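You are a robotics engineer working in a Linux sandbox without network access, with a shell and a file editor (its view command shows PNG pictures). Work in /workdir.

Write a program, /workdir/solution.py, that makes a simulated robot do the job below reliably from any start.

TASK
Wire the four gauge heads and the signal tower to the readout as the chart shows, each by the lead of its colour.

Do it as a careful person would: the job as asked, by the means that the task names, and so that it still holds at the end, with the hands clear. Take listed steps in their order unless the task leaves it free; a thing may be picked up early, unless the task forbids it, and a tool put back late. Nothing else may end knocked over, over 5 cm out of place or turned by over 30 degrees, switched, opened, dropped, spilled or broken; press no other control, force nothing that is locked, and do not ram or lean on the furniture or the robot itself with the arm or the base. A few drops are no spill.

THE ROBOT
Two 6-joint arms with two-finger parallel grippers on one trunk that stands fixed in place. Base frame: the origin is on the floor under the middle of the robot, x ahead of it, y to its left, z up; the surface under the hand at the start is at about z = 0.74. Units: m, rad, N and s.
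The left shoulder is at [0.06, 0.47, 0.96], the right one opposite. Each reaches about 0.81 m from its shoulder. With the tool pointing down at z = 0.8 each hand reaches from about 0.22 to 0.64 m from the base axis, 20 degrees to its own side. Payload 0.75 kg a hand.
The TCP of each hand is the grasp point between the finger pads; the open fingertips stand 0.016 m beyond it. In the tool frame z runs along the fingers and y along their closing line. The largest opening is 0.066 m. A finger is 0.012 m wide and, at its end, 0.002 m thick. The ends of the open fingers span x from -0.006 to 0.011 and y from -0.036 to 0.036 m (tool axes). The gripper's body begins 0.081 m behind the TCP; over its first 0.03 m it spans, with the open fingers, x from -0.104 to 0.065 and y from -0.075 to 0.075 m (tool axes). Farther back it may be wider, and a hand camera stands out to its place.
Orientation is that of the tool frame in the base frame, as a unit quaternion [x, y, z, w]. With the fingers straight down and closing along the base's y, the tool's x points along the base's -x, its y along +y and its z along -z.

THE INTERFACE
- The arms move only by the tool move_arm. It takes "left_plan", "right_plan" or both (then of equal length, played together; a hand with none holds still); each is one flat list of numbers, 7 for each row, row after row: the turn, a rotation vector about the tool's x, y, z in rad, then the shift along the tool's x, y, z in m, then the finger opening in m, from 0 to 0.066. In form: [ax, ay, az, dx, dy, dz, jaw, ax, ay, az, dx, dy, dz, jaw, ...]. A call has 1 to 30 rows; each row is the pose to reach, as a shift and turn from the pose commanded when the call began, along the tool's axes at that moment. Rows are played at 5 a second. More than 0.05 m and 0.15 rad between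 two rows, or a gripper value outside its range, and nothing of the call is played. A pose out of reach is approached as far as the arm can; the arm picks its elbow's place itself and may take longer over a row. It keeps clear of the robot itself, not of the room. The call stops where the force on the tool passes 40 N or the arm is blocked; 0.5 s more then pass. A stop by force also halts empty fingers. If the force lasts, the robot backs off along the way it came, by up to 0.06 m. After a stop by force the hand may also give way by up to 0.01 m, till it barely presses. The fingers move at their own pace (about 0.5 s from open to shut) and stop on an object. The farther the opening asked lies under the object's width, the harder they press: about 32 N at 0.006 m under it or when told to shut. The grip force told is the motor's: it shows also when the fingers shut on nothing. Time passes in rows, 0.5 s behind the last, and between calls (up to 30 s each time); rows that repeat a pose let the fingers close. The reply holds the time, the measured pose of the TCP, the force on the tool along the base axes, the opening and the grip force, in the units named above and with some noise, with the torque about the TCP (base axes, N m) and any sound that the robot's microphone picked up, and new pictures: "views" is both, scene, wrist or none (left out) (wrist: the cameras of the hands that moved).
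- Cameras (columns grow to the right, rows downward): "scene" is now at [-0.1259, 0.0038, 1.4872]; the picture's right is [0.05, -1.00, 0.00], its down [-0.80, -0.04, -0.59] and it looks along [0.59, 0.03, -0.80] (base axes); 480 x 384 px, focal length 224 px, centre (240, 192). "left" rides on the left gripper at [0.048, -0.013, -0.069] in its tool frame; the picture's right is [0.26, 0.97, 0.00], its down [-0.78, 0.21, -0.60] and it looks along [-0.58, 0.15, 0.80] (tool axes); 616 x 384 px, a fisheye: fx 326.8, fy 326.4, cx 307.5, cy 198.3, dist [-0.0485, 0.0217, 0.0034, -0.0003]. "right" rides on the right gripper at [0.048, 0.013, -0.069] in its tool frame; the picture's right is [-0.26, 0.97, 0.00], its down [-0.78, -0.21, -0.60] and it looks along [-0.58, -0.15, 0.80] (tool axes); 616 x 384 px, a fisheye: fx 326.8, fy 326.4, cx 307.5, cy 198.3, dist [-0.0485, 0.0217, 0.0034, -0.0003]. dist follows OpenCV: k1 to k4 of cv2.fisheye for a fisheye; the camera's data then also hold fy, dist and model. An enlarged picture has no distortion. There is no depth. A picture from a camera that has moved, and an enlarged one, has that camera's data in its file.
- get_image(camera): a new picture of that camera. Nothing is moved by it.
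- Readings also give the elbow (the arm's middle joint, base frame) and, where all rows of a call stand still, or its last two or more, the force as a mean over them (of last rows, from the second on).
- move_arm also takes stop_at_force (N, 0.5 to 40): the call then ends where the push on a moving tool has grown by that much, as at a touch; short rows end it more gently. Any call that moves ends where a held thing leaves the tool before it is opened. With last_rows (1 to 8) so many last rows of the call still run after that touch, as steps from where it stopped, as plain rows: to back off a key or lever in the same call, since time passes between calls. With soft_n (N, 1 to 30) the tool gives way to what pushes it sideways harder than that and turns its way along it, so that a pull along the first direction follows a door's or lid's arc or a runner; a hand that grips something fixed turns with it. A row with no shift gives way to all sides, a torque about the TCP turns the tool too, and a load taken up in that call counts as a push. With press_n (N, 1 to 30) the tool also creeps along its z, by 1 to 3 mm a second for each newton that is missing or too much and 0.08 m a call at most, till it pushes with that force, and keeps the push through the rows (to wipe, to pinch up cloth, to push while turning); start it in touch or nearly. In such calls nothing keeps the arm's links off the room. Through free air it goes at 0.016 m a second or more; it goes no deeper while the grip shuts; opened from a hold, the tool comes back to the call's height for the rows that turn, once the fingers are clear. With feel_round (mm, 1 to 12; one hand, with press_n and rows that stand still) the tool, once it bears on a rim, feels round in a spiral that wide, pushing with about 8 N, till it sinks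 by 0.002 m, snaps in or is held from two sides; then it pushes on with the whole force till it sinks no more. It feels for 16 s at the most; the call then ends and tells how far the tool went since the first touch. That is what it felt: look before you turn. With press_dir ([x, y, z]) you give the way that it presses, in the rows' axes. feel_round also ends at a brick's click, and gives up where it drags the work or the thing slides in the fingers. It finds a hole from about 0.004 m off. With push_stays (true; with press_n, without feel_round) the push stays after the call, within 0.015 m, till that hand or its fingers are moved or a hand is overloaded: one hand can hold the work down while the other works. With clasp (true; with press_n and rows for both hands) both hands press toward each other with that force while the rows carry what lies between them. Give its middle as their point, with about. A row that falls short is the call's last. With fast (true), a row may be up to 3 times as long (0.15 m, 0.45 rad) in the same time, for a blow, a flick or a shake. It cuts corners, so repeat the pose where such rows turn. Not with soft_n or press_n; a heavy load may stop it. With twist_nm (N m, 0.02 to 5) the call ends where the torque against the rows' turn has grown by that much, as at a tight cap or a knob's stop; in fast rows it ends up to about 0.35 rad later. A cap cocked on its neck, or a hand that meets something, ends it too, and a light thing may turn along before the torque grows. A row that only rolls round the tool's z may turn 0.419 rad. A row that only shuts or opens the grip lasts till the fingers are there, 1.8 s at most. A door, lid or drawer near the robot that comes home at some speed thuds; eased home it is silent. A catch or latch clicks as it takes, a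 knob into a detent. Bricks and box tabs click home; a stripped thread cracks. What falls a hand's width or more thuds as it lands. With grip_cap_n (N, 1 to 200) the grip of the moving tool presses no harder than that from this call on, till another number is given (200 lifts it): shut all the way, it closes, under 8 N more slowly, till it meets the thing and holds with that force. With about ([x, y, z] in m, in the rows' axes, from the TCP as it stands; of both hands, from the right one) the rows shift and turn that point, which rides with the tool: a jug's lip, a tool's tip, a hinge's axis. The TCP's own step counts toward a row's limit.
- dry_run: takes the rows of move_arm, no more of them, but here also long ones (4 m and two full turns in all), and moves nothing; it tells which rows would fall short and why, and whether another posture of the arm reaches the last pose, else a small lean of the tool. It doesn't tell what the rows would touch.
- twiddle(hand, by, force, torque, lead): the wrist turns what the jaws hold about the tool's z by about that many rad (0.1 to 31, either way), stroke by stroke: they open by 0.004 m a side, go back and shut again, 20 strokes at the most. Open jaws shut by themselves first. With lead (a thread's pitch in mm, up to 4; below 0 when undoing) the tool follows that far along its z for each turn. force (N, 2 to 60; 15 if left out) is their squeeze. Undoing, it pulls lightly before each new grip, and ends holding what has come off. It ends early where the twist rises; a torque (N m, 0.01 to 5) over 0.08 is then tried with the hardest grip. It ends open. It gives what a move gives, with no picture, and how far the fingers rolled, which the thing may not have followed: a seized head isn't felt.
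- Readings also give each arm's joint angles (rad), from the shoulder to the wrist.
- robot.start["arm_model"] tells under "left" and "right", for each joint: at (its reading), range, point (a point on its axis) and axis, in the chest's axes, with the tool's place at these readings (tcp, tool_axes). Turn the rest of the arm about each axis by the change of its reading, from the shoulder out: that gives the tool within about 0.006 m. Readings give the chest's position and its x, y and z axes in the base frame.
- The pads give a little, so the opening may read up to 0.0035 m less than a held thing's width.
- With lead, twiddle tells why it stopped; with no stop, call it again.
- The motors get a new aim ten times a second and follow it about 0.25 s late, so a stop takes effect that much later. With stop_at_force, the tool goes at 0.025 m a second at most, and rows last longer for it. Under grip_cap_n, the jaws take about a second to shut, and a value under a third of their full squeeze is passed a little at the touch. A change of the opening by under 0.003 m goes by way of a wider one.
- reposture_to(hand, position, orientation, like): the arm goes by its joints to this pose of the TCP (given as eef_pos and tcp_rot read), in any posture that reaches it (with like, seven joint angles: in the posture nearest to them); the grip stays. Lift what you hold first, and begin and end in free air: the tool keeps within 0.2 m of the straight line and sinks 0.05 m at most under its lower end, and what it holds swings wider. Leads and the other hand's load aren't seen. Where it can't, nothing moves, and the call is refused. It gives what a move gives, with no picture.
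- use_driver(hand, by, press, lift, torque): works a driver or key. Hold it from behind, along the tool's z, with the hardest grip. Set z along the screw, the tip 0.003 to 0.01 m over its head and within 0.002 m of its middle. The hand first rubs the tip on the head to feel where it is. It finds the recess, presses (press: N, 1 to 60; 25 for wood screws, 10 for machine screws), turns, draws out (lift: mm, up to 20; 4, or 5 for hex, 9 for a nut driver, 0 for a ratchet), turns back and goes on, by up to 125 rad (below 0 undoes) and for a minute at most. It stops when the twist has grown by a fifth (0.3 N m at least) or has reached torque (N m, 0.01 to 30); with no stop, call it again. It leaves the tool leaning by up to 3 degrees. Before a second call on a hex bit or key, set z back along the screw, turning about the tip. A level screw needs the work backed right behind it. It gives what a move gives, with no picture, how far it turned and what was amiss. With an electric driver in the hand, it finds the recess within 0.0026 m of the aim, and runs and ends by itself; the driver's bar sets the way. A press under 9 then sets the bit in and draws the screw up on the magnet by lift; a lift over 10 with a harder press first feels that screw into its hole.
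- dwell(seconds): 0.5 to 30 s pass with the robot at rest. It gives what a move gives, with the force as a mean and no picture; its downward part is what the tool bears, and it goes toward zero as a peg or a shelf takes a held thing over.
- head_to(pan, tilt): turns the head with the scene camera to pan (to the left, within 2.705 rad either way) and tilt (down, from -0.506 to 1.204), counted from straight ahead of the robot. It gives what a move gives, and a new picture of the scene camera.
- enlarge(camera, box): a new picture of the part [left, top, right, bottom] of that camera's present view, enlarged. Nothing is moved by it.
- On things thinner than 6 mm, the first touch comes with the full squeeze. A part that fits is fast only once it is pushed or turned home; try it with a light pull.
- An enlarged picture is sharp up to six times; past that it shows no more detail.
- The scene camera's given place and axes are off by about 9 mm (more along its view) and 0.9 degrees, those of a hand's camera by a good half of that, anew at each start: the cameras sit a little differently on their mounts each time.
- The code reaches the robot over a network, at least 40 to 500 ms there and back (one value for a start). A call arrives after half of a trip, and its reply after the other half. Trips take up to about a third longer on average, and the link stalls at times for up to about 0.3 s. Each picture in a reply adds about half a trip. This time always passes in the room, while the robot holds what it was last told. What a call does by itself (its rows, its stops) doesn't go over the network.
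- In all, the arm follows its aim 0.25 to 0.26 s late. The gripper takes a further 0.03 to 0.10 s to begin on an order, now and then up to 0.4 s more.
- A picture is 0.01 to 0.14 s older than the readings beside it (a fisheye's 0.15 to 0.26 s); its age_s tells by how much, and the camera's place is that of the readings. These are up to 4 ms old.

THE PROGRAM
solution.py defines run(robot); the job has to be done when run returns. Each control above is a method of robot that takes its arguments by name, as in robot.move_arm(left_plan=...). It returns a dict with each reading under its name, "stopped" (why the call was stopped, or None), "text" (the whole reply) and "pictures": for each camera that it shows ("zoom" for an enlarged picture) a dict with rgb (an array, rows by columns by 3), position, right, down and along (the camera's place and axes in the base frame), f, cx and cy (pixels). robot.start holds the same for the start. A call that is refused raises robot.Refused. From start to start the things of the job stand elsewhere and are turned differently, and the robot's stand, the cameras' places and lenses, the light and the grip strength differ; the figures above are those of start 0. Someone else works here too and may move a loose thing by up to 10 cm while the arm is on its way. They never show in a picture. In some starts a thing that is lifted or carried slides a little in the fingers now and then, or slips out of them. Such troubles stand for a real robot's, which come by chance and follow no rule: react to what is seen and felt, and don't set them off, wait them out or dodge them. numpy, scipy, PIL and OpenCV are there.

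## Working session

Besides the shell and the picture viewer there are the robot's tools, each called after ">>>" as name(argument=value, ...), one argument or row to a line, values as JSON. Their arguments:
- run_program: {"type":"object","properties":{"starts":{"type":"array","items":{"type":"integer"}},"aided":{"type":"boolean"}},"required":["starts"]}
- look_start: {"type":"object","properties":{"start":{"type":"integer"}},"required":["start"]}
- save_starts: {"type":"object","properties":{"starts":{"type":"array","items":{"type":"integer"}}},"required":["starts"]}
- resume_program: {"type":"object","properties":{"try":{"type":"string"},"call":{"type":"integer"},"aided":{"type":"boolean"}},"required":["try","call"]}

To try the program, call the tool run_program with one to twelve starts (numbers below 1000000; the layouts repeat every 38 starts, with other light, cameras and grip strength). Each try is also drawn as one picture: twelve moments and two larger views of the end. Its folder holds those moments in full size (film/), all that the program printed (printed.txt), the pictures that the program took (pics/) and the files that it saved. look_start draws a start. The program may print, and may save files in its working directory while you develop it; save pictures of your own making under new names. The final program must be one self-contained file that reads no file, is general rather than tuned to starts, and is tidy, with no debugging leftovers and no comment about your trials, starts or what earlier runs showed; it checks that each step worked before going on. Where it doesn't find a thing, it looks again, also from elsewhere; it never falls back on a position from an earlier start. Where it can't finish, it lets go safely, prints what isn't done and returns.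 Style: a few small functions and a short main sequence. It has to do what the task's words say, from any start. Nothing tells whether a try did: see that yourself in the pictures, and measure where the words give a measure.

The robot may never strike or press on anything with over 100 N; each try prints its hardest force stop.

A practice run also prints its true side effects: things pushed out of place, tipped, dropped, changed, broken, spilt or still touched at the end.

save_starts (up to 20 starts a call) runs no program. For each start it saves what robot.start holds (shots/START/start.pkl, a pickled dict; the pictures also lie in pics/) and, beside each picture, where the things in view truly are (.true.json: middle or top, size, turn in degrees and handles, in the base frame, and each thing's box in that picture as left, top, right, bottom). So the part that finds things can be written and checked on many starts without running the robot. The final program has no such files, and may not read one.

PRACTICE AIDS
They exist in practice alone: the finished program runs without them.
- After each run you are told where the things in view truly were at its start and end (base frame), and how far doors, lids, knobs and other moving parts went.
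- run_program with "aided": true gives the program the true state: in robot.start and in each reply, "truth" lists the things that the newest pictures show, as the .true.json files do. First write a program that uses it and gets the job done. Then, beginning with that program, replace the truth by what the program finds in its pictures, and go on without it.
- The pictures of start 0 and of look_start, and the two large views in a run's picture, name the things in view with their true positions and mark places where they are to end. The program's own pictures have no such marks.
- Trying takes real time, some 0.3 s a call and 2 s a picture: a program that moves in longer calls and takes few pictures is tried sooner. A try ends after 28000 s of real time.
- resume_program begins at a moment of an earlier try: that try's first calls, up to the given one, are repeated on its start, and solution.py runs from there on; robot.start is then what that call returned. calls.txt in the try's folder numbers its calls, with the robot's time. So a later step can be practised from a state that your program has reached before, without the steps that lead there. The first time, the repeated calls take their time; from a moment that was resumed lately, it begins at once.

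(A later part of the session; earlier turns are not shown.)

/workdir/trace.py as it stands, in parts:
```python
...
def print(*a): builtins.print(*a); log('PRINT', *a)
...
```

View /workdir/tmp/m.png

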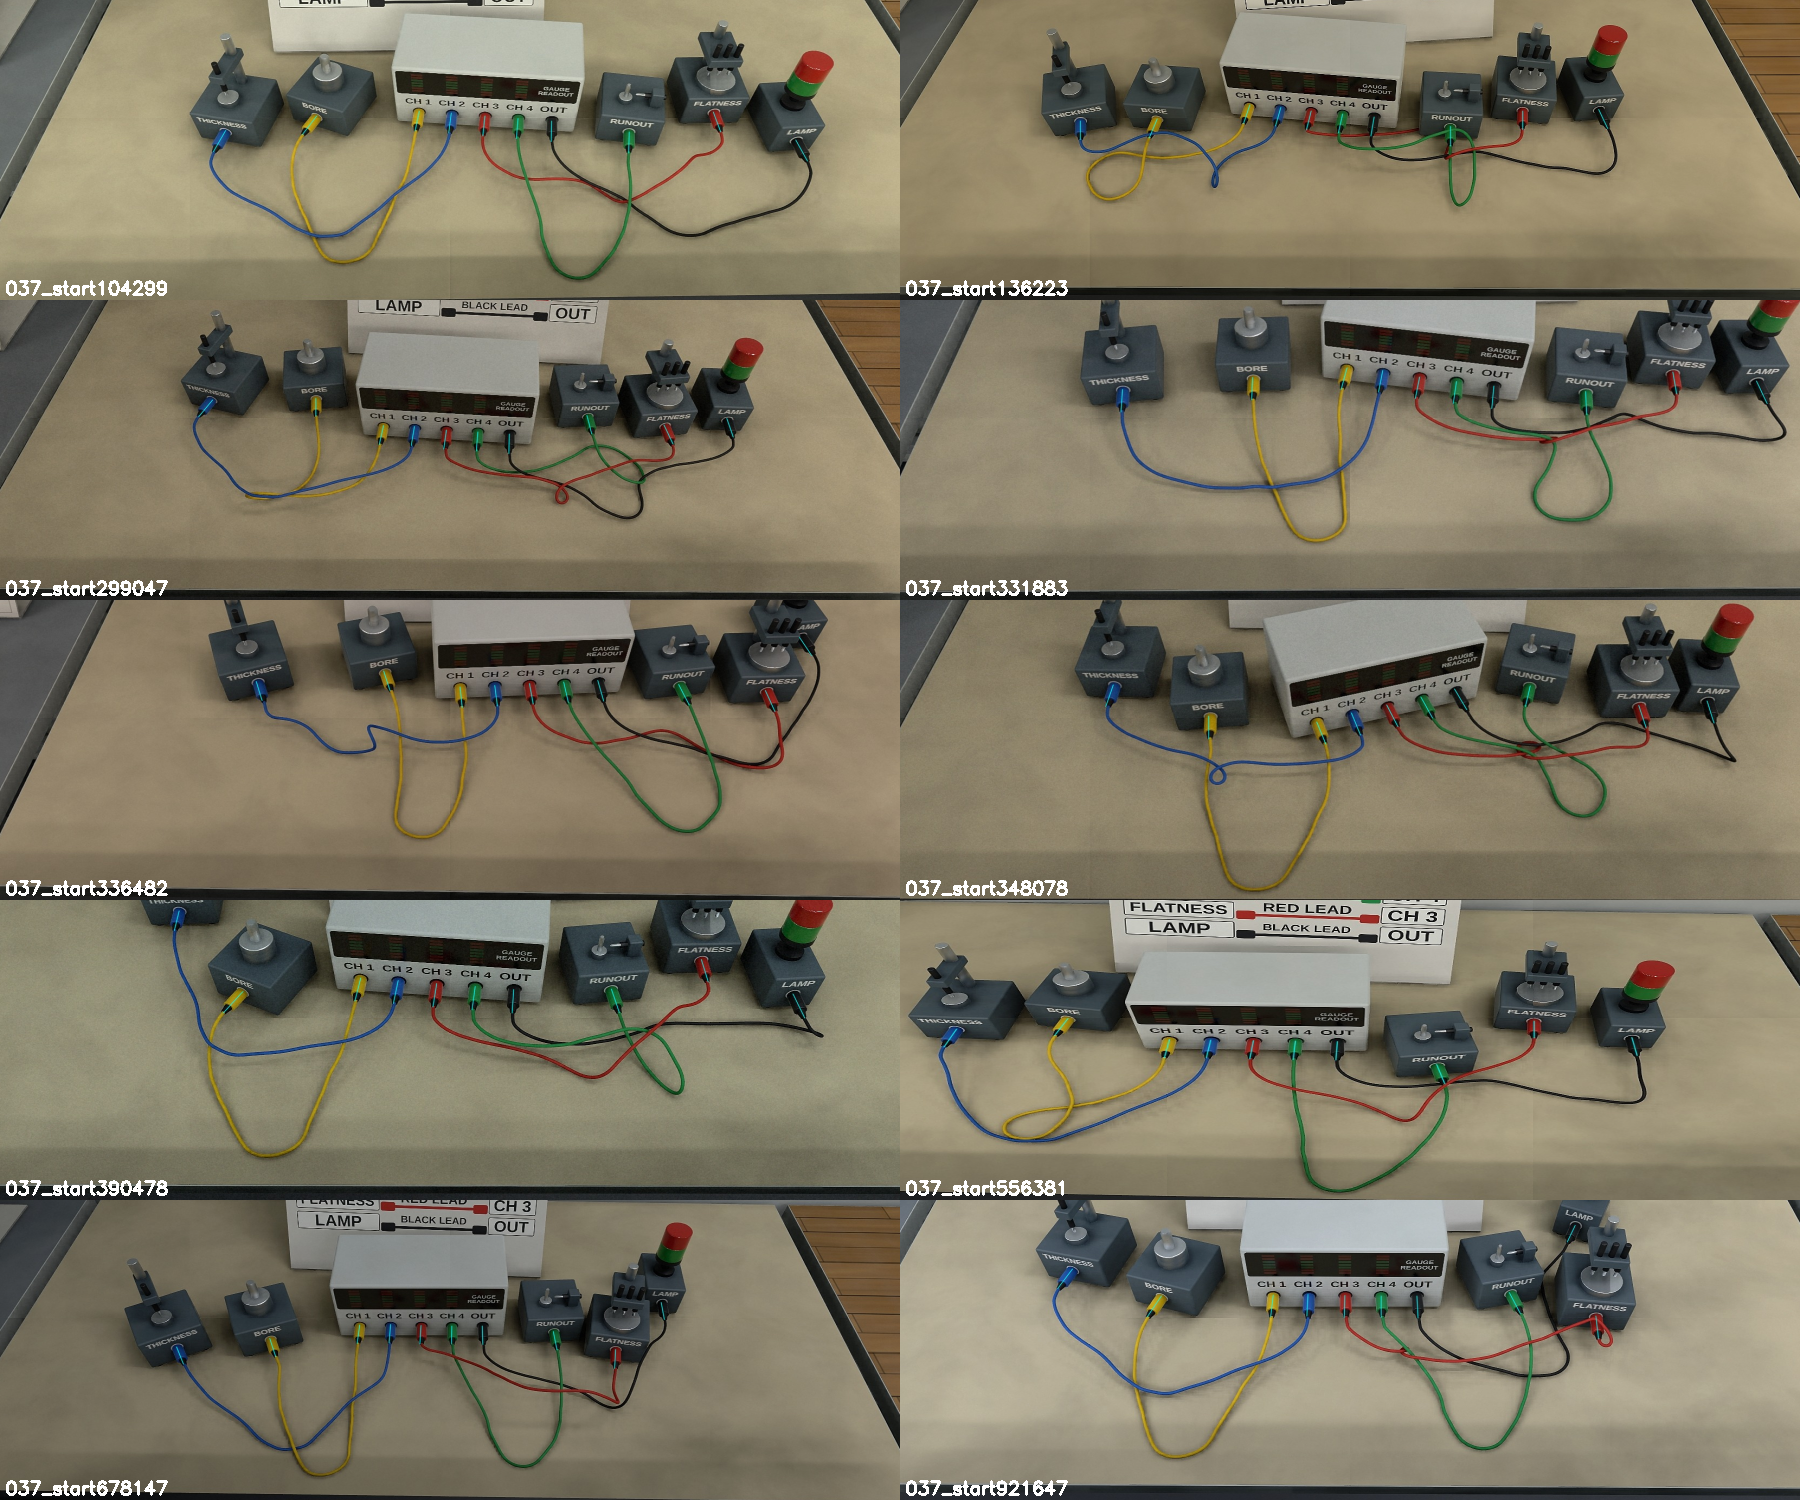

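```bash
cd /workdir && cat src/b_vision.py
```

```text
# ---------------------------------------------------------------- pictures

def given_pose(picture):
    result = frame(place=picture["position"])
    axes = np.array([picture["right"], picture["down"], picture["along"]]).T
    result[:3, :3] = Rotation.from_matrix(axes).as_matrix()
    return result


class View:
    """A picture with its lens and the pose of its camera."""

    def __init__(self, picture, camera):
        self.rgb = np.asarray(picture["rgb"], np.float32)
        self.camera = camera
        self.focal = np.array([picture["f"], picture.get("fy", picture["f"])])
        self.centre = np.array([picture["cx"], picture["cy"]]) - 0.5
        self.fisheye = picture["dist"] if picture.get("model") == "fisheye" else None

    def stretch(self, angle):
        return np.polyval([*self.fisheye[::-1], 1], angle ** 2)

    def project(self, points):
        local = apply(inverse(self.camera), points)
        across, depth = local[..., :2], local[..., 2:]
        if self.fisheye is None:
            return self.centre + self.focal * across / np.maximum(depth, 1e-3)
        angle = np.arctan2(np.linalg.norm(across, axis=-1, keepdims=True), depth)
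        return self.centre + self.focal * unit(across) * angle * self.stretch(angle)

    def rays(self, pixels):
        """Unit directions in the camera's frame."""
        flat = (np.asarray(pixels) - self.centre) / self.focal
        radius = np.linalg.norm(flat, axis=-1, keepdims=True)
        angle = np.arctan(radius)
        if self.fisheye is not None:
            for _ in range(8):
                angle = radius / self.stretch(angle)
        return np.concatenate([unit(flat) * np.sin(angle), np.cos(angle)], -1)

    def on_level(self, pixel, z):
        ray = self.camera[:3, :3] @ self.rays(pixel)
        return self.camera[:3, 3] + ray * (z - self.camera[2, 3]) / min(ray[2], -1e-3)

    def plane(self, corner, right, down, size):
        """The picture as it lies on a plane; right and down are the steps of one pixel."""
        columns, rows = np.meshgrid(np.arange(size[0]), np.arange(size[1]))
        points = corner + columns[..., None] * np.array(right) + rows[..., None] * np.array(down)
        return cv2.remap(self.rgb, self.project(points).astype(np.float32), None, cv2.INTER_LINEAR)


def sample(image, pixels):
    return cv2.remap(image, pixels.astype(np.float32), None, cv2.INTER_LINEAR,
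                     borderMode=cv2.BORDER_REPLICATE)


def blur(image, sigma):
    return cv2.GaussianBlur(image.astype(np.float32), (0, 0), sigma)


def ramp(values, zero, one):
    return np.clip((values - zero) / (one - zero), 0, 1).astype(np.float32)


def morph(mask, operation, size):
    kernel = cv2.getStructuringElement(cv2.MORPH_ELLIPSE, (size, size))
    return cv2.morphologyEx(mask.astype(np.uint8), operation, kernel) > 0


def blobs(mask):
    """The label image, and (label, left, top, width, height, area) of each connected part."""
    count, labels, stats, _ = cv2.connectedComponentsWithStats(mask.astype(np.uint8))
    return labels, [(k, *stats[k]) for k in range(1, count)]


def likeness(rgb, colour):
    """From 0 to 1: how much each pixel looks like a lead of that colour."""
    hue, saturation, value = cv2.split(cv2.cvtColor(rgb, cv2.COLOR_RGB2HSV))
    strength = saturation * value / (value + 6)
    if colour == "black":
        return ramp(value / (np.percentile(value[::4, ::4], 93) + 1), 0.62, 0.2) * ramp(strength, 0.5, 0.33)
    off = np.abs((hue - HUES[colour] + 180) % 360 - 180)
    floor = 0.45 if colour == "yellow" else 0.33
    return ramp(strength, floor, floor + 0.28) * ramp(off, 32, 22)


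# ---------------------------------------------------------------- fitting shapes to edges

def outline(view, at, corners, count=72):
    """Points round the silhouette of a convex shape, and their outward normals in the picture."""
    pixels = view.project(apply(at, corners))
    ring = cv2.convexHull(pixels.astype(np.float32), returnPoints=False).ravel()
    ring = np.append(ring, ring[0])
    walked = np.r_[0, np.cumsum(np.linalg.norm(np.diff(pixels[ring], axis=0), axis=1))]
    stops = np.linspace(0, walked[-1], count, endpoint=False)
    points = np.stack([np.interp(stops, walked, corners[ring, k]) for k in range(3)], 1)
    pixels = view.project(apply(at, points))
    normals = unit((np.roll(pixels, -1, 0) - np.roll(pixels, 1, 0))[:, ::-1] * (1, -1))
    return points, normals * np.sign(np.sum(normals * (pixels - pixels.mean(0))))


def fall_across(field, pixels, steps):
    """By how much a field falls across each pixel; for a field of colours, any change counts."""
    fall = sample(field, pixels - steps) - sample(field, pixels + steps)
    return fall if field.ndim == 2 else np.linalg.norm(fall, axis=-1)


def search_shape(view, parts, guess, spread, scale):
    """The change of pose, in units of spread, that gives the most contrast across the outlines."""
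    rng = np.random.default_rng(0)
    edges = [(*outline(view, guess, corners, 36), blur(field, max(0.6, 0.0005 * scale)))
             for corners, field in parts]
    best = np.zeros((1, 6))
    for width, count in ((1.2, 4000), (0.35, 1500), (0.12, 1000)):
        tries = best[np.arange(count) % len(best)] + rng.normal(0, width, (count, 6))
        tries[:len(best)] = best
        tries *= spread > 0
        turns = Rotation.from_rotvec(tries[:, :3] * spread[:3]).as_matrix()
        score = -0.003 * np.sum(tries ** 2, 1)
        for points, normals, field in edges:
            moved = points @ turns.transpose(0, 2, 1) + (tries[:, 3:] * spread[3:])[:, None]
            contrast = fall_across(field, view.project(apply(guess, moved)), normals * max(1.2, 0.001 * scale))
            score += np.clip(contrast, -0.1, 0.6).mean(1) / len(edges)
        best = tries[np.argsort(-score)[:20]]
    return best[0]


def nearest_edges(field, pixels, normals, reach):
    """How far along each normal the field falls most steeply, and by how much it falls there."""
    steps = np.linspace(-reach, reach, 41)
    fall = fall_across(field, pixels[:, None] + normals[:, None] * steps[:, None], normals[:, None])
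    peak = np.argmax(np.sqrt(np.maximum(fall, 0)) * (1 - 0.3 * (steps / reach) ** 2), 1)
    for _ in range(4):
        near = np.clip(peak[:, None] + (-1, 0, 1), 0, 40)
        peak = np.clip(peak + np.argmax(np.take_along_axis(fall, near, 1), 1) - 1, 0, 40)
    return steps[peak], fall[np.arange(len(peak)), peak] * (peak % 40 > 0)


def fit_shape(view, parts, guess, spread):
    """Fits convex parts, each (corners, field that is high inside it), near a guessed pose.

    spread holds the doubt about the guess: three turns and three shifts in its own axes.
    Returns the pose and the share of the outline that lies on an edge.
    """
    spread = np.array(spread, float)
    scale = view.focal[0] / distance(view.camera, guess)
    tolerance = max(0.5, 0.00022 * scale)

    def placed(change):
        return guess @ frame(*np.split(change * spread, 2))

    change = search_shape(view, parts, guess, spread, scale)
    fields = [blur(field, max(0.5, 0.00008 * scale)) for _, field in parts]
    for reach in (0.0014, 0.001, 0.001, 0.0007, 0.0007, 0.0006, 0.0006):
        normal, pull, found = np.eye(6), -change, []
        for (corners, _), field in zip(parts, fields):
            points, normals = outline(view, placed(change), corners)
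            pixels = view.project(apply(placed(change), points))
            miss, fall = nearest_edges(field, pixels, normals, max(2.0, reach * scale))
            nudged = [view.project(apply(placed(change + d), points)) for d in np.eye(6) * 1e-3]
            slopes = np.sum((np.array(nudged) - pixels) * normals, 2) * 1e3
            weight = np.clip(fall / 0.08 - 0.4, 0, 1) / (1 + (miss / tolerance) ** 2)
            weighted = slopes * weight / tolerance ** 2
            normal, pull = normal + weighted @ slopes.T, pull + weighted @ miss
            found.append((fall > 0.05) & (np.abs(miss) < 1.6 * tolerance))
        change = change + np.linalg.solve(normal, pull)
    return placed(change), np.mean(found)


def fit_ring(view, ring, guess, spread):
    grey = view.rgb.mean(2)
    around = sample(grey, view.project(apply(guess, circles((0, 0.004), (0, 0.008), (0, 0.012))))[None])
    grey = grey / (np.percentile(around, 95) + 5)
    return fit_shape(view, [(circles((0, r)), sign * grey) for r, sign in ring], guess, spread)


def fit_plug(view, colour, guess, spread, before_dark=False):
    """before_dark: dark things may lie behind it, so that a black plug shows only by its sharp edges."""
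    bevel = 0.0007
    body = circles((0, PLUG_RADIUS - bevel), (-bevel, PLUG_RADIUS),
                   (bevel - BODY, PLUG_RADIUS), (-BODY, PLUG_RADIUS - bevel))
    boot = circles((-BODY, 0.0051), (-BODY - BOOT, 0.0032))
    light = np.log(view.rgb + 12)
    field = dark = -0.6 * light.max(2)
    if colour != "black":
        field = likeness(view.rgb, colour)
    elif before_dark:
        field = 0.7 * (blur(light, 1.2) - blur(light, 10))
    return fit_shape(view, [(body, field), (boot, dark)], guess, spread)


def fit_held_plug(view, colour, guess):
    """The pose of a plug that may have slid or pivoted between the fingers, or None."""
    best, most = None, 0.31
    for tilt, doubt in ((0, 1), (0, 2.5), (10, 2.5), (-10, 2.5), (20, 2.5)):
        spread = (0, 0.07 * doubt, 0.03, 0.003 * doubt, 0.001, 0.002 * doubt)
        at, found = fit_plug(view, colour, guess @ pose(-0.02, tilt=tilt) @ pose(0.02), spread, True)
        if found - 0.04 * (doubt > 1) > most:
            best, most = at, found - 0.04 * (doubt > 1)
        if most > 0.75:
            break
    return best


def caught_on(view, colour, at):
    """Where along a held plug another lead lies on it, or None."""
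    sections = ((-BODY - BOOT, -BODY - 0.002, 0.004), (-BODY, 0, PLUG_RADIUS), (0, PIN - 0.001, 0.004))
    points = np.vstack([lattice(np.arange(rear, front, 0.0005), radius * np.linspace(-0.5, 0.5, 5), (0.85 * radius,))
                        for rear, front, radius in sections])
    rgb, x = sample(view.rgb, view.project(apply(at, points))[None]), points[:, 0]
    foreign = np.max([likeness(rgb, other)[0] for other in HUES if other != colour], 0)
    if colour != "black" and (inverse(at) @ view.camera)[0, 3] < -BODY:
        dark = rgb[0].max(1) < 1.6 * np.percentile(rgb[0, x < -BODY].max(1), 35) + 6
        foreign += 0.6 * (dark & (x > -BODY) & (likeness(rgb, colour)[0] < 0.2))
    return np.average(x, weights=foreign) if foreign.mean() > 0.03 else None


# ---------------------------------------------------------------- sockets, labels and the chart

LABEL_STEP = 0.0005                # the size of a pixel on a label


@dataclass(eq=False)
class Socket:
    at: np.ndarray
    ring: tuple
    label: np.ndarray
    shape: list
    colour: str = ""
    done: bool = False
    lost: bool = False             # it may have moved since it was last seen
    word: np.ndarray = None        # its name on the chart
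    origin: np.ndarray = None      # where it stood at first
    patience: int = 7              # how many more times it may be moved

    def named_in(self, label):
        return 0.5 if self.word is None else word_match(self.word, label)


def ring_marks(view):
    """(kind of ring, middle pixel, long diameter) of all that is shaped like a socket's ring."""
    grey = blur(view.rgb.mean(2), 0.5)
    ground = cv2.medianBlur(np.clip(grey, 0, 255).astype(np.uint8), 61) + 2.0
    ratio = cv2.resize(grey / ground, None, fx=2, fy=2, interpolation=cv2.INTER_CUBIC)
    masks = [(HEAD_RING, ratio > level) for level in (1.5, 1.25, 1.8, 1.05, 0.85)]
    masks += [(PORT_RING, ratio < level) for level in (0.7, 0.55, 0.85)]
    marks = []
    for ring, mask in masks:
        contours, links = cv2.findContours(mask.astype(np.uint8), cv2.RETR_CCOMP, cv2.CHAIN_APPROX_NONE)
        for k, contour in enumerate(contours):
            if links[0, k, 3] >= 0 or not 45 < len(contour) < 400:
                continue
            middle, (short, long), angle = cv2.fitEllipse(contour)
            local = (contour[:, 0] - middle) @ frame((0, 0, np.radians(angle)))[:2, :2]
            if not short > 0.3 * long or np.std(np.linalg.norm(2 * local / (short, long), axis=1)) > 0.05:
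                continue
            pixel = np.array(middle) / 2 - 0.25
            if all(np.linalg.norm(pixel - other) > 5 or long / 2 > 1.2 * size for _, other, size in marks):
                marks.append((ring, pixel, long / 2))
    return marks


def word_image(ink):
    """The letters in a patch of ink, levelled and scaled to one size; None if there are none."""
    ink = np.clip(ink / (np.percentile(ink, 99) + 1e-6), 0, 1).astype(np.float32)
    labels, parts = blobs(ink > 0.5)
    letters = np.isin(labels, [k for k, x, y, w, h, area in parts
                               if h >= 12 and area > 0.2 * w * h and min(x, y) > 0
                               and x + w < ink.shape[1] and y + h < ink.shape[0]])
    rows, columns = np.nonzero(letters)
    if len(rows) < 430:
        return None
    slope = min(np.linspace(-0.3, 0.3, 61),
                key=lambda s: np.ptp(np.percentile(rows - s * columns, (3, 97))))
    top, bottom = np.percentile(rows - slope * columns, (2, 98))
    left, right = np.percentile(columns, (0.3, 99.7))
    x, y = np.meshgrid(left + (right - left) * np.linspace(-0.03, 1.03, 120),
                       top + (bottom - top) * np.linspace(-0.1, 1.1, 24))
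    return blur(sample(ink, np.dstack([x, y + slope * x])), 1.0)


def word_match(word, label):
    """How well a word of the chart fits into a label, at the place, width and slope that suit it best."""
    fits = []
    for slope in np.linspace(-0.15, 0.15, 7):
        shear = np.array([[1, 0, 0], [slope, 1, -slope * label.shape[1] / 2]])
        level = cv2.warpAffine(label, shear, label.shape[::-1], flags=cv2.WARP_INVERSE_MAP | cv2.INTER_LINEAR)
        for width in np.geomspace(58, min(label.shape[1], 160), 25).astype(int):
            scores = cv2.matchTemplate(level, cv2.resize(word, (width, len(word))), cv2.TM_CCOEFF_NORMED)
            _, score, _, (left, top) = cv2.minMaxLoc(scores)
            fits.append((score, shear @ [[width / word.shape[1], 0, left], [0, 1, top], [0, 0, 1]]))
    score, warp = max(fits, key=lambda fit: fit[0])
    with suppress(cv2.error):
        if score > 0.65:
            score = cv2.findTransformECC(word, label, warp.astype(np.float32), cv2.MOTION_AFFINE,
                                         (cv2.TERM_CRITERIA_COUNT, 15, 0), None, 1)[0]
    return score


def read_label(view, at, ring, margin=0.0):
    """The lettering above a socket, as seen from straight ahead."""
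    half = (0.025 if ring is PORT_RING else 0.05) + margin
    grey = view.plane(apply(at, (0, half, 0.036 + margin)), -LABEL_STEP * at[:3, 1], (0, 0, -LABEL_STEP),
                      (round(2 * half / LABEL_STEP), round((0.029 + 2 * margin) / LABEL_STEP))).mean(2)
    operation = cv2.MORPH_BLACKHAT if ring is PORT_RING else cv2.MORPH_TOPHAT
    return blur(cv2.morphologyEx(grey, operation, np.ones((13, 13), np.uint8)), 1.0)


def shape_behind(view, at):
    """The shape of a socket's device, by what stands on its housing: a lamp, a black probe or neither."""
    lamp, probe, housing = (sample(view.rgb, view.project(apply(at, points))[None]) for points in (
        lattice((0.045,), (-0.008, 0, 0.008), np.linspace(0.06, 0.11, 8)),
        lattice((0.04,), np.linspace(-0.006, 0.006, 13), (0.09, 0.094, 0.098)),
        lattice((0.005, 0.01), (-0.025, -0.02, 0.02, 0.025), (0.04,))))
    if sum(likeness(lamp, colour).mean() for colour in ("red", "green")) > 0.5:
        return TOWER
    return TALL_HEAD if np.percentile(probe.max(2), 15) < 0.52 * np.median(housing.max(2)) else LOW_HEAD


def find_sockets(view):
    """The empty sockets that show clearly, from left to right."""
    fits, sockets = [], []
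    for ring, pixel, diameter in ring_marks(view):
        place = view.on_level(pixel, SOCKET_Z)
        size = diameter / view.focal[0] * np.linalg.norm(place - view.camera[:3, 3])
        if 0.014 < size < 0.025 and 0.3 < place[0] < 0.8 and abs(place[1]) < 0.7:
            fits += [(*fit_ring(view, ring, pose(*place, yaw), (0, 0, 0.25, 0.001, 0.001, 0)), ring)
                     for yaw in (-20, 20)]
    for at, found, ring in sorted(fits, key=lambda fit: -fit[1]):
        hole = sample(view.rgb, view.project(apply(at, circles((0, 0.003))))[None])
        if (found > 0.72 and abs(yaw_of(at)) < 80 and all(distance(at, other.at) > 0.02 for other in sockets)
                and (hole.mean() < 60 or all(likeness(hole, colour).mean() < 0.5 for colour in HUES))):
            sockets.append(Socket(at, ring, read_label(view, at, ring), shape_behind(view, at)))
    return sorted(sockets, key=lambda socket: -socket.at[1, 3])


def label_poses(view, head):
    """Poses round a head's last one at which its label seems to show, the likeliest first."""
    margin, lettering, fits = 0.1, head.label[:50], []
    for yaw in range(-80, 81, 5):
        at = head.at @ pose(yaw=yaw)
        scores = cv2.matchTemplate(read_label(view, at, head.ring, margin), lettering, cv2.TM_CCOEFF_NORMED)
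        _, score, _, corner = cv2.minMaxLoc(scores)
        pixel = view.project(apply(at, (0, *(margin - LABEL_STEP * np.array(corner)))))
        fits.append((score, pose(*view.on_level(pixel, SOCKET_Z), yaw_of(at))))
    return [at for _, at in sorted(fits, key=lambda fit: -fit[0])]


def see_seated(view, head):
    """Whether a head shows with its plug in; follows it if a lead has pulled it away."""
    def shows(guess):
        at, found = fit_plug(view, head.colour, guess, (0, 0, 0.1, 0.005, 0.005, 0))
        seen = found > 0.38 and head.named_in(read_label(view, at, head.ring)) > 0.75
        if seen and (distance(at, head.at) > 0.008 or abs(yaw_of(inverse(at) @ head.at)) > 12):
            head.at = at
        return seen

    return shows(head.at) or any(map(shows, label_poses(view, head)[:4]))


def facing(left, right):
    """The pose midway between two sockets of one face."""
    (x, y, _), middle = (left.at - right.at)[:3, 3], (left.at + right.at)[:3, 3] / 2
    return left.at if left is right else pose(*middle, np.degrees(np.arctan2(-x, y)))


def find_ports(view, sockets):
    """The readout's row of sockets, filled in where a lead covers a part of a ring."""
    rings = [socket for socket in sockets if socket.ring is PORT_RING]
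    pairs = [(a, b) for a, b in zip(rings, rings[1:]) if abs(distance(a.at, b.at) - PORT_PITCH) < 0.006]
    if not pairs:
        return []
    left, right = pairs[len(pairs) // 2]
    fits = [fit_ring(view, PORT_RING, facing(left, right) @ pose(y=-k * distance(left.at, right.at)),
                     (0, 0, 0.02, 0.002, 0.002, 0)) for k in np.arange(-3.5, 4)]
    row = max((fits[k:k + len(COLOURS)] for k in range(4)), key=lambda row: sum(found for _, found in row))
    return [Socket(at, PORT_RING, read_label(view, at, PORT_RING), [READOUT_SHAPE])
            for at, found in row if found > 0.5]


def chart_word(grey, end, length, span):
    """The word beside one end of a drawn lead; span is how far it may reach, in lead lengths."""
    x, y = np.meshgrid(np.arange(*sorted((0, span)), 0.004), np.arange(-0.16, 0.12, 0.004))
    patch = blur(sample(grey, end + x[..., None] * length + y[..., None] * (0, length[0])), 1.2)
    ink = cv2.morphologyEx(patch, cv2.MORPH_BLACKHAT, np.ones((21, 21), np.uint8))
    for line in ((1, 41), (41, 1)):
        ink -= cv2.morphologyEx(ink, cv2.MORPH_OPEN, np.ones(line, np.uint8))
    return word_image(cv2.morphologyEx(ink, cv2.MORPH_OPEN, np.ones((3, 3), np.uint8)))


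def read_chart(view, readout):
    """For each colour whose row shows: the words at the two ends of its drawn lead."""
    step = 0.0008
    rgb = view.plane(apply(readout, (0.2, 0.4, 0.36)), -step * readout[:3, 1], (0, 0, -step), (1000, 500))
    grey, rows = rgb.mean(2), {}
    for colour in COLOURS:
        mask = morph(likeness(rgb, colour) > 0.5, cv2.MORPH_OPEN, 3)
        labels, parts = blobs(mask)
        for k, _, _, width, height, area in parts:
            if not (100 < width < 280 and height < 0.45 * width and area < 0.08 * width ** 2):
                continue
            knobs, ends = blobs(morph(labels == k, cv2.MORPH_OPEN, 11))
            ends = sorted(tuple(np.argwhere(knobs == end[0]).mean(0)[::-1]) for end in ends)
            if len(ends) != 2 or ends[1][0] - ends[0][0] < 0.7 * width:
                continue
            middle, length = np.mean(ends, 0), 1.15 * np.subtract(ends[1], ends[0])
            words = (chart_word(grey, middle - length / 2, length, -0.85),
                     chart_word(grey, middle + length / 2, length, 0.47))
            if all(word is not None for word in words):
                rows[colour] = words
    return rows


# ---------------------------------------------------------------- leads on the bench

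class TopView:
    """Where each colour of lead shows on the bench, from above, at a pixel a millimetre."""

    CORNER = np.array([0.1, -0.7, TABLE_Z + PLUG_RADIUS])

    def __init__(self, view, boxes):
        rgb = view.plane(self.CORNER, (0.001, 0, 0), (0, 0.001, 0), (700, 1400))
        hidden = np.zeros(rgb.shape[:2], np.uint8)
        eye = view.camera[:3, 3]
        for at, low, high in boxes:
            rays = apply(at, lattice(*zip(low, high))) - eye
            shadow = eye + rays * (self.CORNER[2] - eye[2]) / np.minimum(rays[:, 2:], -0.01)
            cv2.fillConvexPoly(hidden, cv2.convexHull(self.pixels(shadow).astype(np.int32)), 1)
        middle = rgb[350:1050:4, 120:380:4].reshape(-1, 3)
        wood = np.median(middle[middle[:, 0] >= 0.6 * np.percentile(middle[:, 0], 97)], 0) + 1
        red, green, blue = cv2.split((blur(rgb, 0.8) + 2) / wood)
        self.bare = ramp(np.abs(np.log(blue / red)), 0.2, 0.1) * ramp(green, 0.2, 0.3)
        labels, parts = blobs(morph(morph(self.bare > 0.5, cv2.MORPH_OPEN, 5), cv2.MORPH_CLOSE, 9))
        self.inland = morph(np.isin(labels, [part[0] for part in parts if part[5] > 9000]), cv2.MORPH_CLOSE, 51)
        self.maps = {colour: likeness(rgb, colour) for colour in HUES}
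        plain, light = (1 - np.max(list(self.maps.values()), 0)) * (hidden == 0), np.max([red, green, blue], 0)
        thin = light / cv2.morphologyEx(np.minimum(light, 1.1), cv2.MORPH_CLOSE, np.ones((9, 9)))
        grey, lines = (1 - self.bare) * plain, ramp(thin, 0.7, 0.5) * cv2.erode(plain, np.ones((7, 7)))
        self.maps["black"] = np.maximum(grey * ramp(green, 0.65, 0.5), lines)
        self.metal = grey * ramp(green, 0.45, 0.6)
        self.clutter = np.max(list(self.maps.values()), 0)

    def pixels(self, points):
        return (points[..., :2] - self.CORNER[:2]) * 1000

    def mean(self, image, at, points):
        return float(sample(image, self.pixels(apply(at, points))[None]).mean())

    def plug_scores(self, colour, middles, yaw):
        own, turn = self.maps[colour], pose(yaw=yaw)[:2, :2]
        pattern = ((own, 1.0, range(-12, 13, 4), (-6, -3, 3, 6)),
                   (own, -0.5, range(-12, 13, 6), (-11, 11)),
                   (own, -0.3, (-21, -18, 18, 21), (-8, 8)),
                   (own, -0.4, (19, 22, 25), (-1, 1)),
                   (self.bare, 0.5, range(-24, 25, 12), (-13, 13)),
                   (self.metal, 0.3, (17, 20, 23), (-1, 1)),
                   (self.maps["black"], 0.3, (-22, -20, -18), (-2, 0, 2)),
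                   (own, 0.2, (-34, -31, -28), (0,)))
        return sum(weight * sample(image, middles[:, None] + lattice(xs, ys)[:, :2] @ turn.T).mean(1)
                   for image, weight, xs, ys in pattern)

    def plugs(self, colour, least):
        """Poses of the plugs of one colour that score at least that much, the clearest first."""
        thick = morph(morph(self.maps[colour] > 0.4, cv2.MORPH_CLOSE, 7), cv2.MORPH_OPEN, 7)
        middles = np.argwhere(thick & (self.inland | (colour != "black")))[:30000, ::-1]
        if not len(middles):
            return []
        yaws = np.arange(-180, 180, 5)
        scores = np.array([self.plug_scores(colour, middles, yaw) for yaw in yaws])
        found = []
        while scores.max() > least:
            turn, k = np.unravel_index(scores.argmax(), scores.shape)
            found.append(pose(*(self.CORNER + (*middles[k] / 1000, 0)), yaws[turn]) @ pose(BODY / 2))
            scores[:, np.linalg.norm(middles - middles[k], axis=1) < 14] = 0
        return found


@dataclass(eq=False)
class Plug:
    at: np.ndarray
    colour: str
    top: TopView
```

```bash
cd /workdir && cat src/d_calibration.py src/h_room.py; python3 -c "
import random
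random.seed(3838)
print([l+38*random.randrange(1000,26000) for l in (3,8,10,11,16,18,20,21,22,26)])"
```

```text
# ---------------------------------------------------------------- calibration

ARM_DOUBT = np.r_[np.radians([1, 1, 1, 3, 3, 3]), [0.005] * 3, np.radians([0.5] * 3)]
HEAD_DOUBT = np.r_[np.radians([0.8] * 3), 0.007, 0.007, 0.018]
VIEWPOINTS = ((-0.18, 0.06, 0.19, -10, -10, 38), (-0.12, 0.0, 0.11, 0, -20, 30),
              (-0.13, 0.03, 0.12, 40, -10, 25), (-0.10, 0.05, 0.17, 65, 0, 12),
              (-0.12, 0.15, 0.08, 0, 10, 20), (-0.12, 0.24, 0.12, 10, -15, 15),
              (-0.12, 0.12, 0.12, -45, 0, 30), (-0.10, 0.13, 0.17, -75, 0, 20),
              (-0.19, 0.05, 0.06, -30, 0, 18))


def centre_mount(arm, views):
    """Shifts the hand camera's place so that the open fingertips lie where it sees them."""
    grey = np.max([blur(view.rgb.mean(2), 0.7) for view in views], 0)
    labels, parts = blobs(grey < 0.6 * np.median(grey[:80]))
    fingers = np.isin(labels, [k for k, _, top, _, height, _ in parts if top + height == len(grey)])
    arm.fingers = morph(fingers, cv2.MORPH_DILATE, 7)
    rays = views[0].rays(np.argwhere(fingers)[:, ::-1]) @ arm.mount[:3, :3].T
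    rays, eye = rays / -rays[:, 2:], arm.mount[:3, 3]
    x, y, _ = (eye + rays * eye[2]).T
    tips = [rays[np.argmin(np.where(side * y > 0, x + 0.5 * side * y, 1))] for side in (1, -1)]
    seen_from = -np.mean(tips, 0) * arm.opening / (tips[0][1] - tips[1][1])
    if np.linalg.norm(seen_from - eye) < 0.025:
        arm.mount[:3, 3] = seen_from


def match_rings(view, marks, sockets, doubt):
    """(ray in the camera, socket) for the marks that one small turn of the camera explains."""
    seen = view.rays([pixel for _, pixel, _ in marks])
    places = apply(inverse(view.camera), [socket.at[:3, 3] for socket in sockets])
    expected, sizes = unit(places), 0.018 * view.focal[0] / np.linalg.norm(places, axis=1)
    pairs = np.array([(m, s) for m, (ring, _, size) in enumerate(marks) for s, socket in enumerate(sockets)
                      if ring is socket.ring and 0.7 < size / sizes[s] < 1.4
                      and np.linalg.norm(seen[m] - expected[s]) < 3 * doubt])
    best, most = [], 1.0
    for two in itertools.combinations(pairs, 2):
        m, s = np.transpose(two)
        if m[0] != m[1] and s[0] != s[1]:
            turn = Rotation.align_vectors(expected[s], seen[m])[0]
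            miss = np.linalg.norm(turn.apply(seen[pairs[:, 0]]) - expected[pairs[:, 1]], axis=1) / 0.03
            score = np.maximum(1 - miss ** 2, 0).sum() - 0.2 * (turn.magnitude() / doubt) ** 2
            if score > most:
                best, most = pairs[miss < 1], score
    return [(seen[m], sockets[s]) for m, s in best]


def adjust(bench, sightings):
    """Fits the errors of the arms and of the scene camera to (arm, angles, matched rings)."""
    rays = apply(inverse(bench.camera), [socket.at[:3, 3] for socket in bench.sockets])
    doubts = np.r_[HEAD_DOUBT, ARM_DOUBT, ARM_DOUBT]

    def misses(scaled):
        bench.camera_error, bench.arms[0].errors, bench.arms[1].errors = np.split(scaled * doubts, (6, 18))
        camera = bench.camera
        for socket, ray in zip(bench.sockets, rays @ camera[:3, :3].T):
            socket.at[:3, 3] = camera[:3, 3] + ray * (SOCKET_Z - camera[2, 3]) / ray[2]
        found = [(distance(a.at, b.at) - PORT_PITCH) / 0.0003 for a, b in zip(bench.ports, bench.ports[1:])]
        for arm, angles, matches in sightings:
            into_camera = inverse(arm.camera_at(angles))
            for ray, socket in matches:
                found.extend((unit(apply(into_camera, socket.at[:3, 3])) - ray) / 0.005)
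        return np.r_[scaled, np.arcsinh(found)]

    start = np.r_[bench.camera_error, bench.arms[0].errors, bench.arms[1].errors] / doubts
    misses(start + least_squares(lambda step: misses(start + step), 0 * start, method="lm", ftol=1e-3).x)


def calibrate(bench):
    """Each hand looks at the sockets from several sides, which shows how its readings are off."""
    sightings = []
    adjust(bench, sightings)
    bench.align_ports(bench.ports)
    for arm, port in zip(bench.arms, (bench.ports[0], bench.ports[-1])):
        mirror = (1, arm.sign, 1, arm.sign, arm.sign, 1)
        hands = [port.at @ pose(*np.multiply(viewpoint, mirror)) for viewpoint in VIEWPOINTS]
        shots = [(angles, view := arm.look(), ring_marks(view)) for angles in bench.tour(arm, hands)]
        centre_mount(arm, [view for _, view, _ in shots])
        known = 0
        for angles, view, marks in sorted(shots, key=lambda shot: -len(shot[2])):
            view.camera = arm.camera_at(angles)
            matches = match_rings(view, marks, bench.sockets, 0.03 if known else 0.09) if marks else []
            if len(matches) >= (2 if known else 5):
                known += 1
                sightings.append((arm, angles, matches))
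                adjust(bench, sightings)
        if known < 3:
            raise Setback(f"the {arm.side} hand saw too few sockets")


# ---------------------------------------------------------------- moving a head out of the way

MOST_SHIFT, MOST_TURN = 0.043, np.radians(24)      # how far from its place a head may be left
FAR = 2.4                                          # how many times as far it may go for a while
TIP, SWINGS = 0.14, np.radians([7.5, 15, 22.5, 30, 37.5])
HANDLE_GRIPS = [(tilt / 30, pose(tilt=tilt) @ pose(-0.005, 0, -0.01)) for tilt in (0, 12, 24, 36, 45)]


@dataclass(eq=False)
class Walk:
    """A head goes through poses in steps: each tips it on one foot and swings it by an angle."""
    cost: float
    head: Socket
    steps: list
    poses: list

    @property
    def to(self):
        return self.poses[-1]


def handle_of(head):
    """Where the fingers take a head: by its lamp, or by the arm on its post."""
    return pose(0.045, 0, 0.104) if head.shape == TOWER else pose(0.05, 0, 0.08)


def tipping_force(head):
    return 4.2 if head.shape == TOWER else 6


def outward(foot):
    return unit((foot - HEAD_MIDDLE) * (1, 1, 0))


def swung(foot, angle, tip=0.0):
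    """A head's motion in its own frame when it is tipped on a foot and swung round it."""
    return frame((0, 0, angle), foot) @ frame(tip * np.cross((0, 0, 1), outward(foot))) @ frame(place=-foot)


def straying(head, at):
    """The share of the allowed shift or turn that a head has used up at this pose."""
    change = inverse(head.origin) @ at
    return max(np.linalg.norm(apply(change, HEAD_MIDDLE) - HEAD_MIDDLE) / MOST_SHIFT,
               abs(np.radians(yaw_of(change))) / MOST_TURN)


def body_of(head):
    """Points on a head's housing, on its plug if that is in, and on the hand that holds it."""
    depth, half, top = head.shape[0][1]
    return np.vstack([lattice(np.linspace(0, depth, 7), np.linspace(-half, half, 7), (-0.02, top - 0.003)),
                      apply(handle_of(head) @ HANDLE_GRIPS[0][1], hand_points(0.04)), PLUG_POINTS * head.done])


def others_than(bench, head):
    return [box for box in bench.obstacles() if box[0] is not head.at]


def misplacement(bench, head, at):
    """How bad a pose is for a head: far from its place or its port, close to a loose plug or on a lead."""
    housing = [(at, *head.shape[0])]
    port = next(port for port in bench.ports if port.colour == head.colour)
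    total = np.interp(straying(head, at), (0, 0.7, 1, 1.15, FAR), (0, 0.5, 2.5, 9, 12))
    total += sum(1.5 * ramp(clearance(apply(plug.at, PLUG_POINTS), housing), 0.03, 0.01) for plug in bench.plugs)
    for colour in filter(bench.empty, bench.courses):
        total += np.interp(clearance(bench.courses[colour], housing), (-0.008, -0.001, 0.005, 0.012), (25, 3, 0.7, 0))
    return total + 15 * ramp(distance(at @ pose(-0.05), port.at @ pose(-0.05)) / CABLE, 0.74, 0.9) ** 2


def cramp(bench, head, moved):
    """What it costs to plug in at a head, with some of the heads moved."""
    if head.done:
        return 0
    hold = cheapest(socket_holds(bench.arms, moved.get(head, head.at), bench.obstacles(moved)))
    return 2 * hold.cost if hold else 30


def walks(bench, head, leeway):
    """The poses that a head can get to without meeting anything, each by the fewest steps."""
    body, (depth, half, _) = body_of(head), head.shape[0][1]
    boxes = others_than(bench, head) + [(s.at, *LEAD_SHAPE) for s in bench.sockets if s.done and s is not head]
    boxes = [box for box in boxes if clearance(apply(head.at, body), [box]) < 0.15]
    feet = lattice((0.005, depth - 0.005), (0.005 - half, half - 0.005), (TABLE_Z - SOCKET_Z,))
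    steps = [(foot, way * angle) for foot in feet for way in (-1, 1) for angle in SWINGS]
    tipped, upright = (np.array([swung(*step, tip) for step in steps]) for tip in (TIP, 0))
    limit, found, seen = max(leeway, straying(head, head.at)) + 0.6, [Walk(0, head, [], [head.at])], set()
    for walk in found:
        moves = walk.to @ tipped
        rooms = clearance(body @ moves[:, :3, :3].swapaxes(1, 2) + moves[:, None, :3, 3], [PLATFORM, *boxes])
        for k in np.flatnonzero(np.minimum.accumulate(rooms.reshape(-1, len(SWINGS)), 1) > 0.003):
            to = walk.to @ upright[k]
            cell = (*np.round(apply(to, HEAD_MIDDLE) / (0.008 * limit - 0.004)), round(yaw_of(to)))
            if cell not in seen and straying(head, to) < limit:
                seen.add(cell)
                poses = [*walk.poses, walk.to @ swung(steps[k][0], 0, TIP), moves[k], to]
                found.append(Walk(walk.cost + 0.15, head, [*walk.steps, steps[k]], poses))
    before = misplacement(bench, head, head.at)
    for walk in found[1:]:
        if straying(head, walk.to) < leeway:
            walk.cost += 1.5 + misplacement(bench, head, walk.to) - before
            yield walk


def handle_holds(bench, walk):
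    """How an arm can hold and tip a head all along its walk; the round lamp may be taken from the side."""
    head, handle = walk.head, handle_of(walk.head)
    way = [inverse(head.at @ handle) @ at @ handle for at in walk.poses[::-1]] + [pose(z=0.055)]
    grips = [(cost + abs(yaw) / 100, pose(yaw=yaw) @ grip) for cost, grip in HANDLE_GRIPS
             for yaw in ((0, -30, 30) if head.shape == TOWER else (0,))]
    pushes = [((at @ handle)[:3, 3], tipping_force(head) * at[:3, :3] @ outward(foot))
              for at, (foot, _) in zip(walk.poses[::3], walk.steps)]
    for hold in holds(bench.arms, grips, head.at @ handle, way, (0,), others_than(bench, head), 0.05):
        hold.cost += sum(6 * ramp(hold.arm.torque(*push), 3.2, 4.2) for push in pushes)
        yield hold


def choose_walk(bench, troubled):
    """The first walk of the plan that helps a head most, or None.

    A plan moves one or two heads a little, or one so far that it has to be put back later.
    """
    near = sorted((head for head in bench.heads if distance(head.at, troubled.at) < 0.19),
                  key=lambda head: head is not troubled)
    walkers = [head for head in near if head.shape != LOW_HEAD and head.patience > 0]
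    short = [walk for head in walkers for walk in walks(bench, head, 1)]
    long = [walk for head in walkers if head.patience > 3 for walk in walks(bench, head, FAR)]
    pairs = [(a, b) for a, b in itertools.combinations(short, 2) if a.head is not b.head]
    plans = [(walk,) for walk in short + long] + random.Random(0).sample(pairs, min(len(pairs), 8000))
    best, least = None, sum(cramp(bench, head, {}) for head in near)
    for plan in sorted(plans, key=lambda plan: sum(walk.cost for walk in plan)):
        total = sum(walk.cost for walk in plan)
        for head in near:
            total += cramp(bench, head, {walk.head: walk.to for walk in plan}) if total < least else 0
        for walk in plan:
            total += next((hold.cost for hold in handle_holds(bench, walk)), np.inf) if total < least else 0
        if total < least:
            best, least = plan[-1], total
    return best


def swing(arm, head, foot, angle):
    """Tips the held head on one foot, swings it round that foot and sets it down."""
    at, grip, force = head.at, inverse(head.at) @ arm.hand, tipping_force(head)

    def lead(stages, force):
        hands = [at @ swung(foot, *stage) @ grip for stage in stages]
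        way = (at @ swung(foot, stages[-1][0]))[:3, :3] @ outward(foot)
        arm.follow(hands, push=force * (way + (0, 0, 0.6)))
        return (hands[-1] - arm.hand)[:3, 3] @ way

    stages = [(0, TIP / 3), (0, 2 * TIP / 3), (0, TIP)]
    while lead(stages, force) > 0.004:
        stages, force = stages[-2:], force + 1.2
        if force > 12:
            raise Setback("a head in the way does not tip")
    for angles in np.array_split(np.linspace(0, angle, 7)[1:], 2):
        lead([(part, TIP) for part in angles], force)
    lead([(angle, 2 * TIP / 3), (angle, TIP / 3), (angle, 0)], 0.6 * force)
    lead([(angle, 0)], 0)
    head.at = pose(*(arm.hand @ inverse(grip))[:2, 3], SOCKET_Z, yaw_of(arm.hand @ inverse(grip)))
    if distance(head.at, at @ swung(foot, angle)) > 0.012:
        raise Setback("a head in the way did not follow the hand")


def walk_head(bench, walk, hold):
    arm, hand, head = hold.arm, hold.at @ hold.grip, walk.head
    arm.jaw = WIDE
    bench.travel(arm, pose(z=0.055) @ hand)
    for height in (0.04, 0.025, 0.012, 0):
        arm.go(pose(z=height) @ hand, learn=0.7)
    arm.shut()
    head.lost = True
    if arm.opening < 0.0155:
        raise Setback("the fingers missed the head in the way")
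    for foot, angle in walk.steps:
        swing(arm, head, foot, angle)
    head.lost = False


def make_room(bench):
    """Moves one head that blocks a socket or stands on a lead, or puts one back; False if none has to."""
    for head in bench.heads:
        if misplacement(bench, head, head.at) + cramp(bench, head, {}) > 3.5 and (walk := choose_walk(bench, head)):
            hold = cheapest(handle_holds(bench, walk))
            walk.head.patience -= 1
            try:
                walk_head(bench, walk, hold)
            except Setback as setback:
                print(f"Looking again: {setback}.")
            withdraw(bench, hold.arm)
            return True
    return False
[267181, 147790, 786914, 568985, 881046, 183786, 432384, 872615, 881204, 814214]
```

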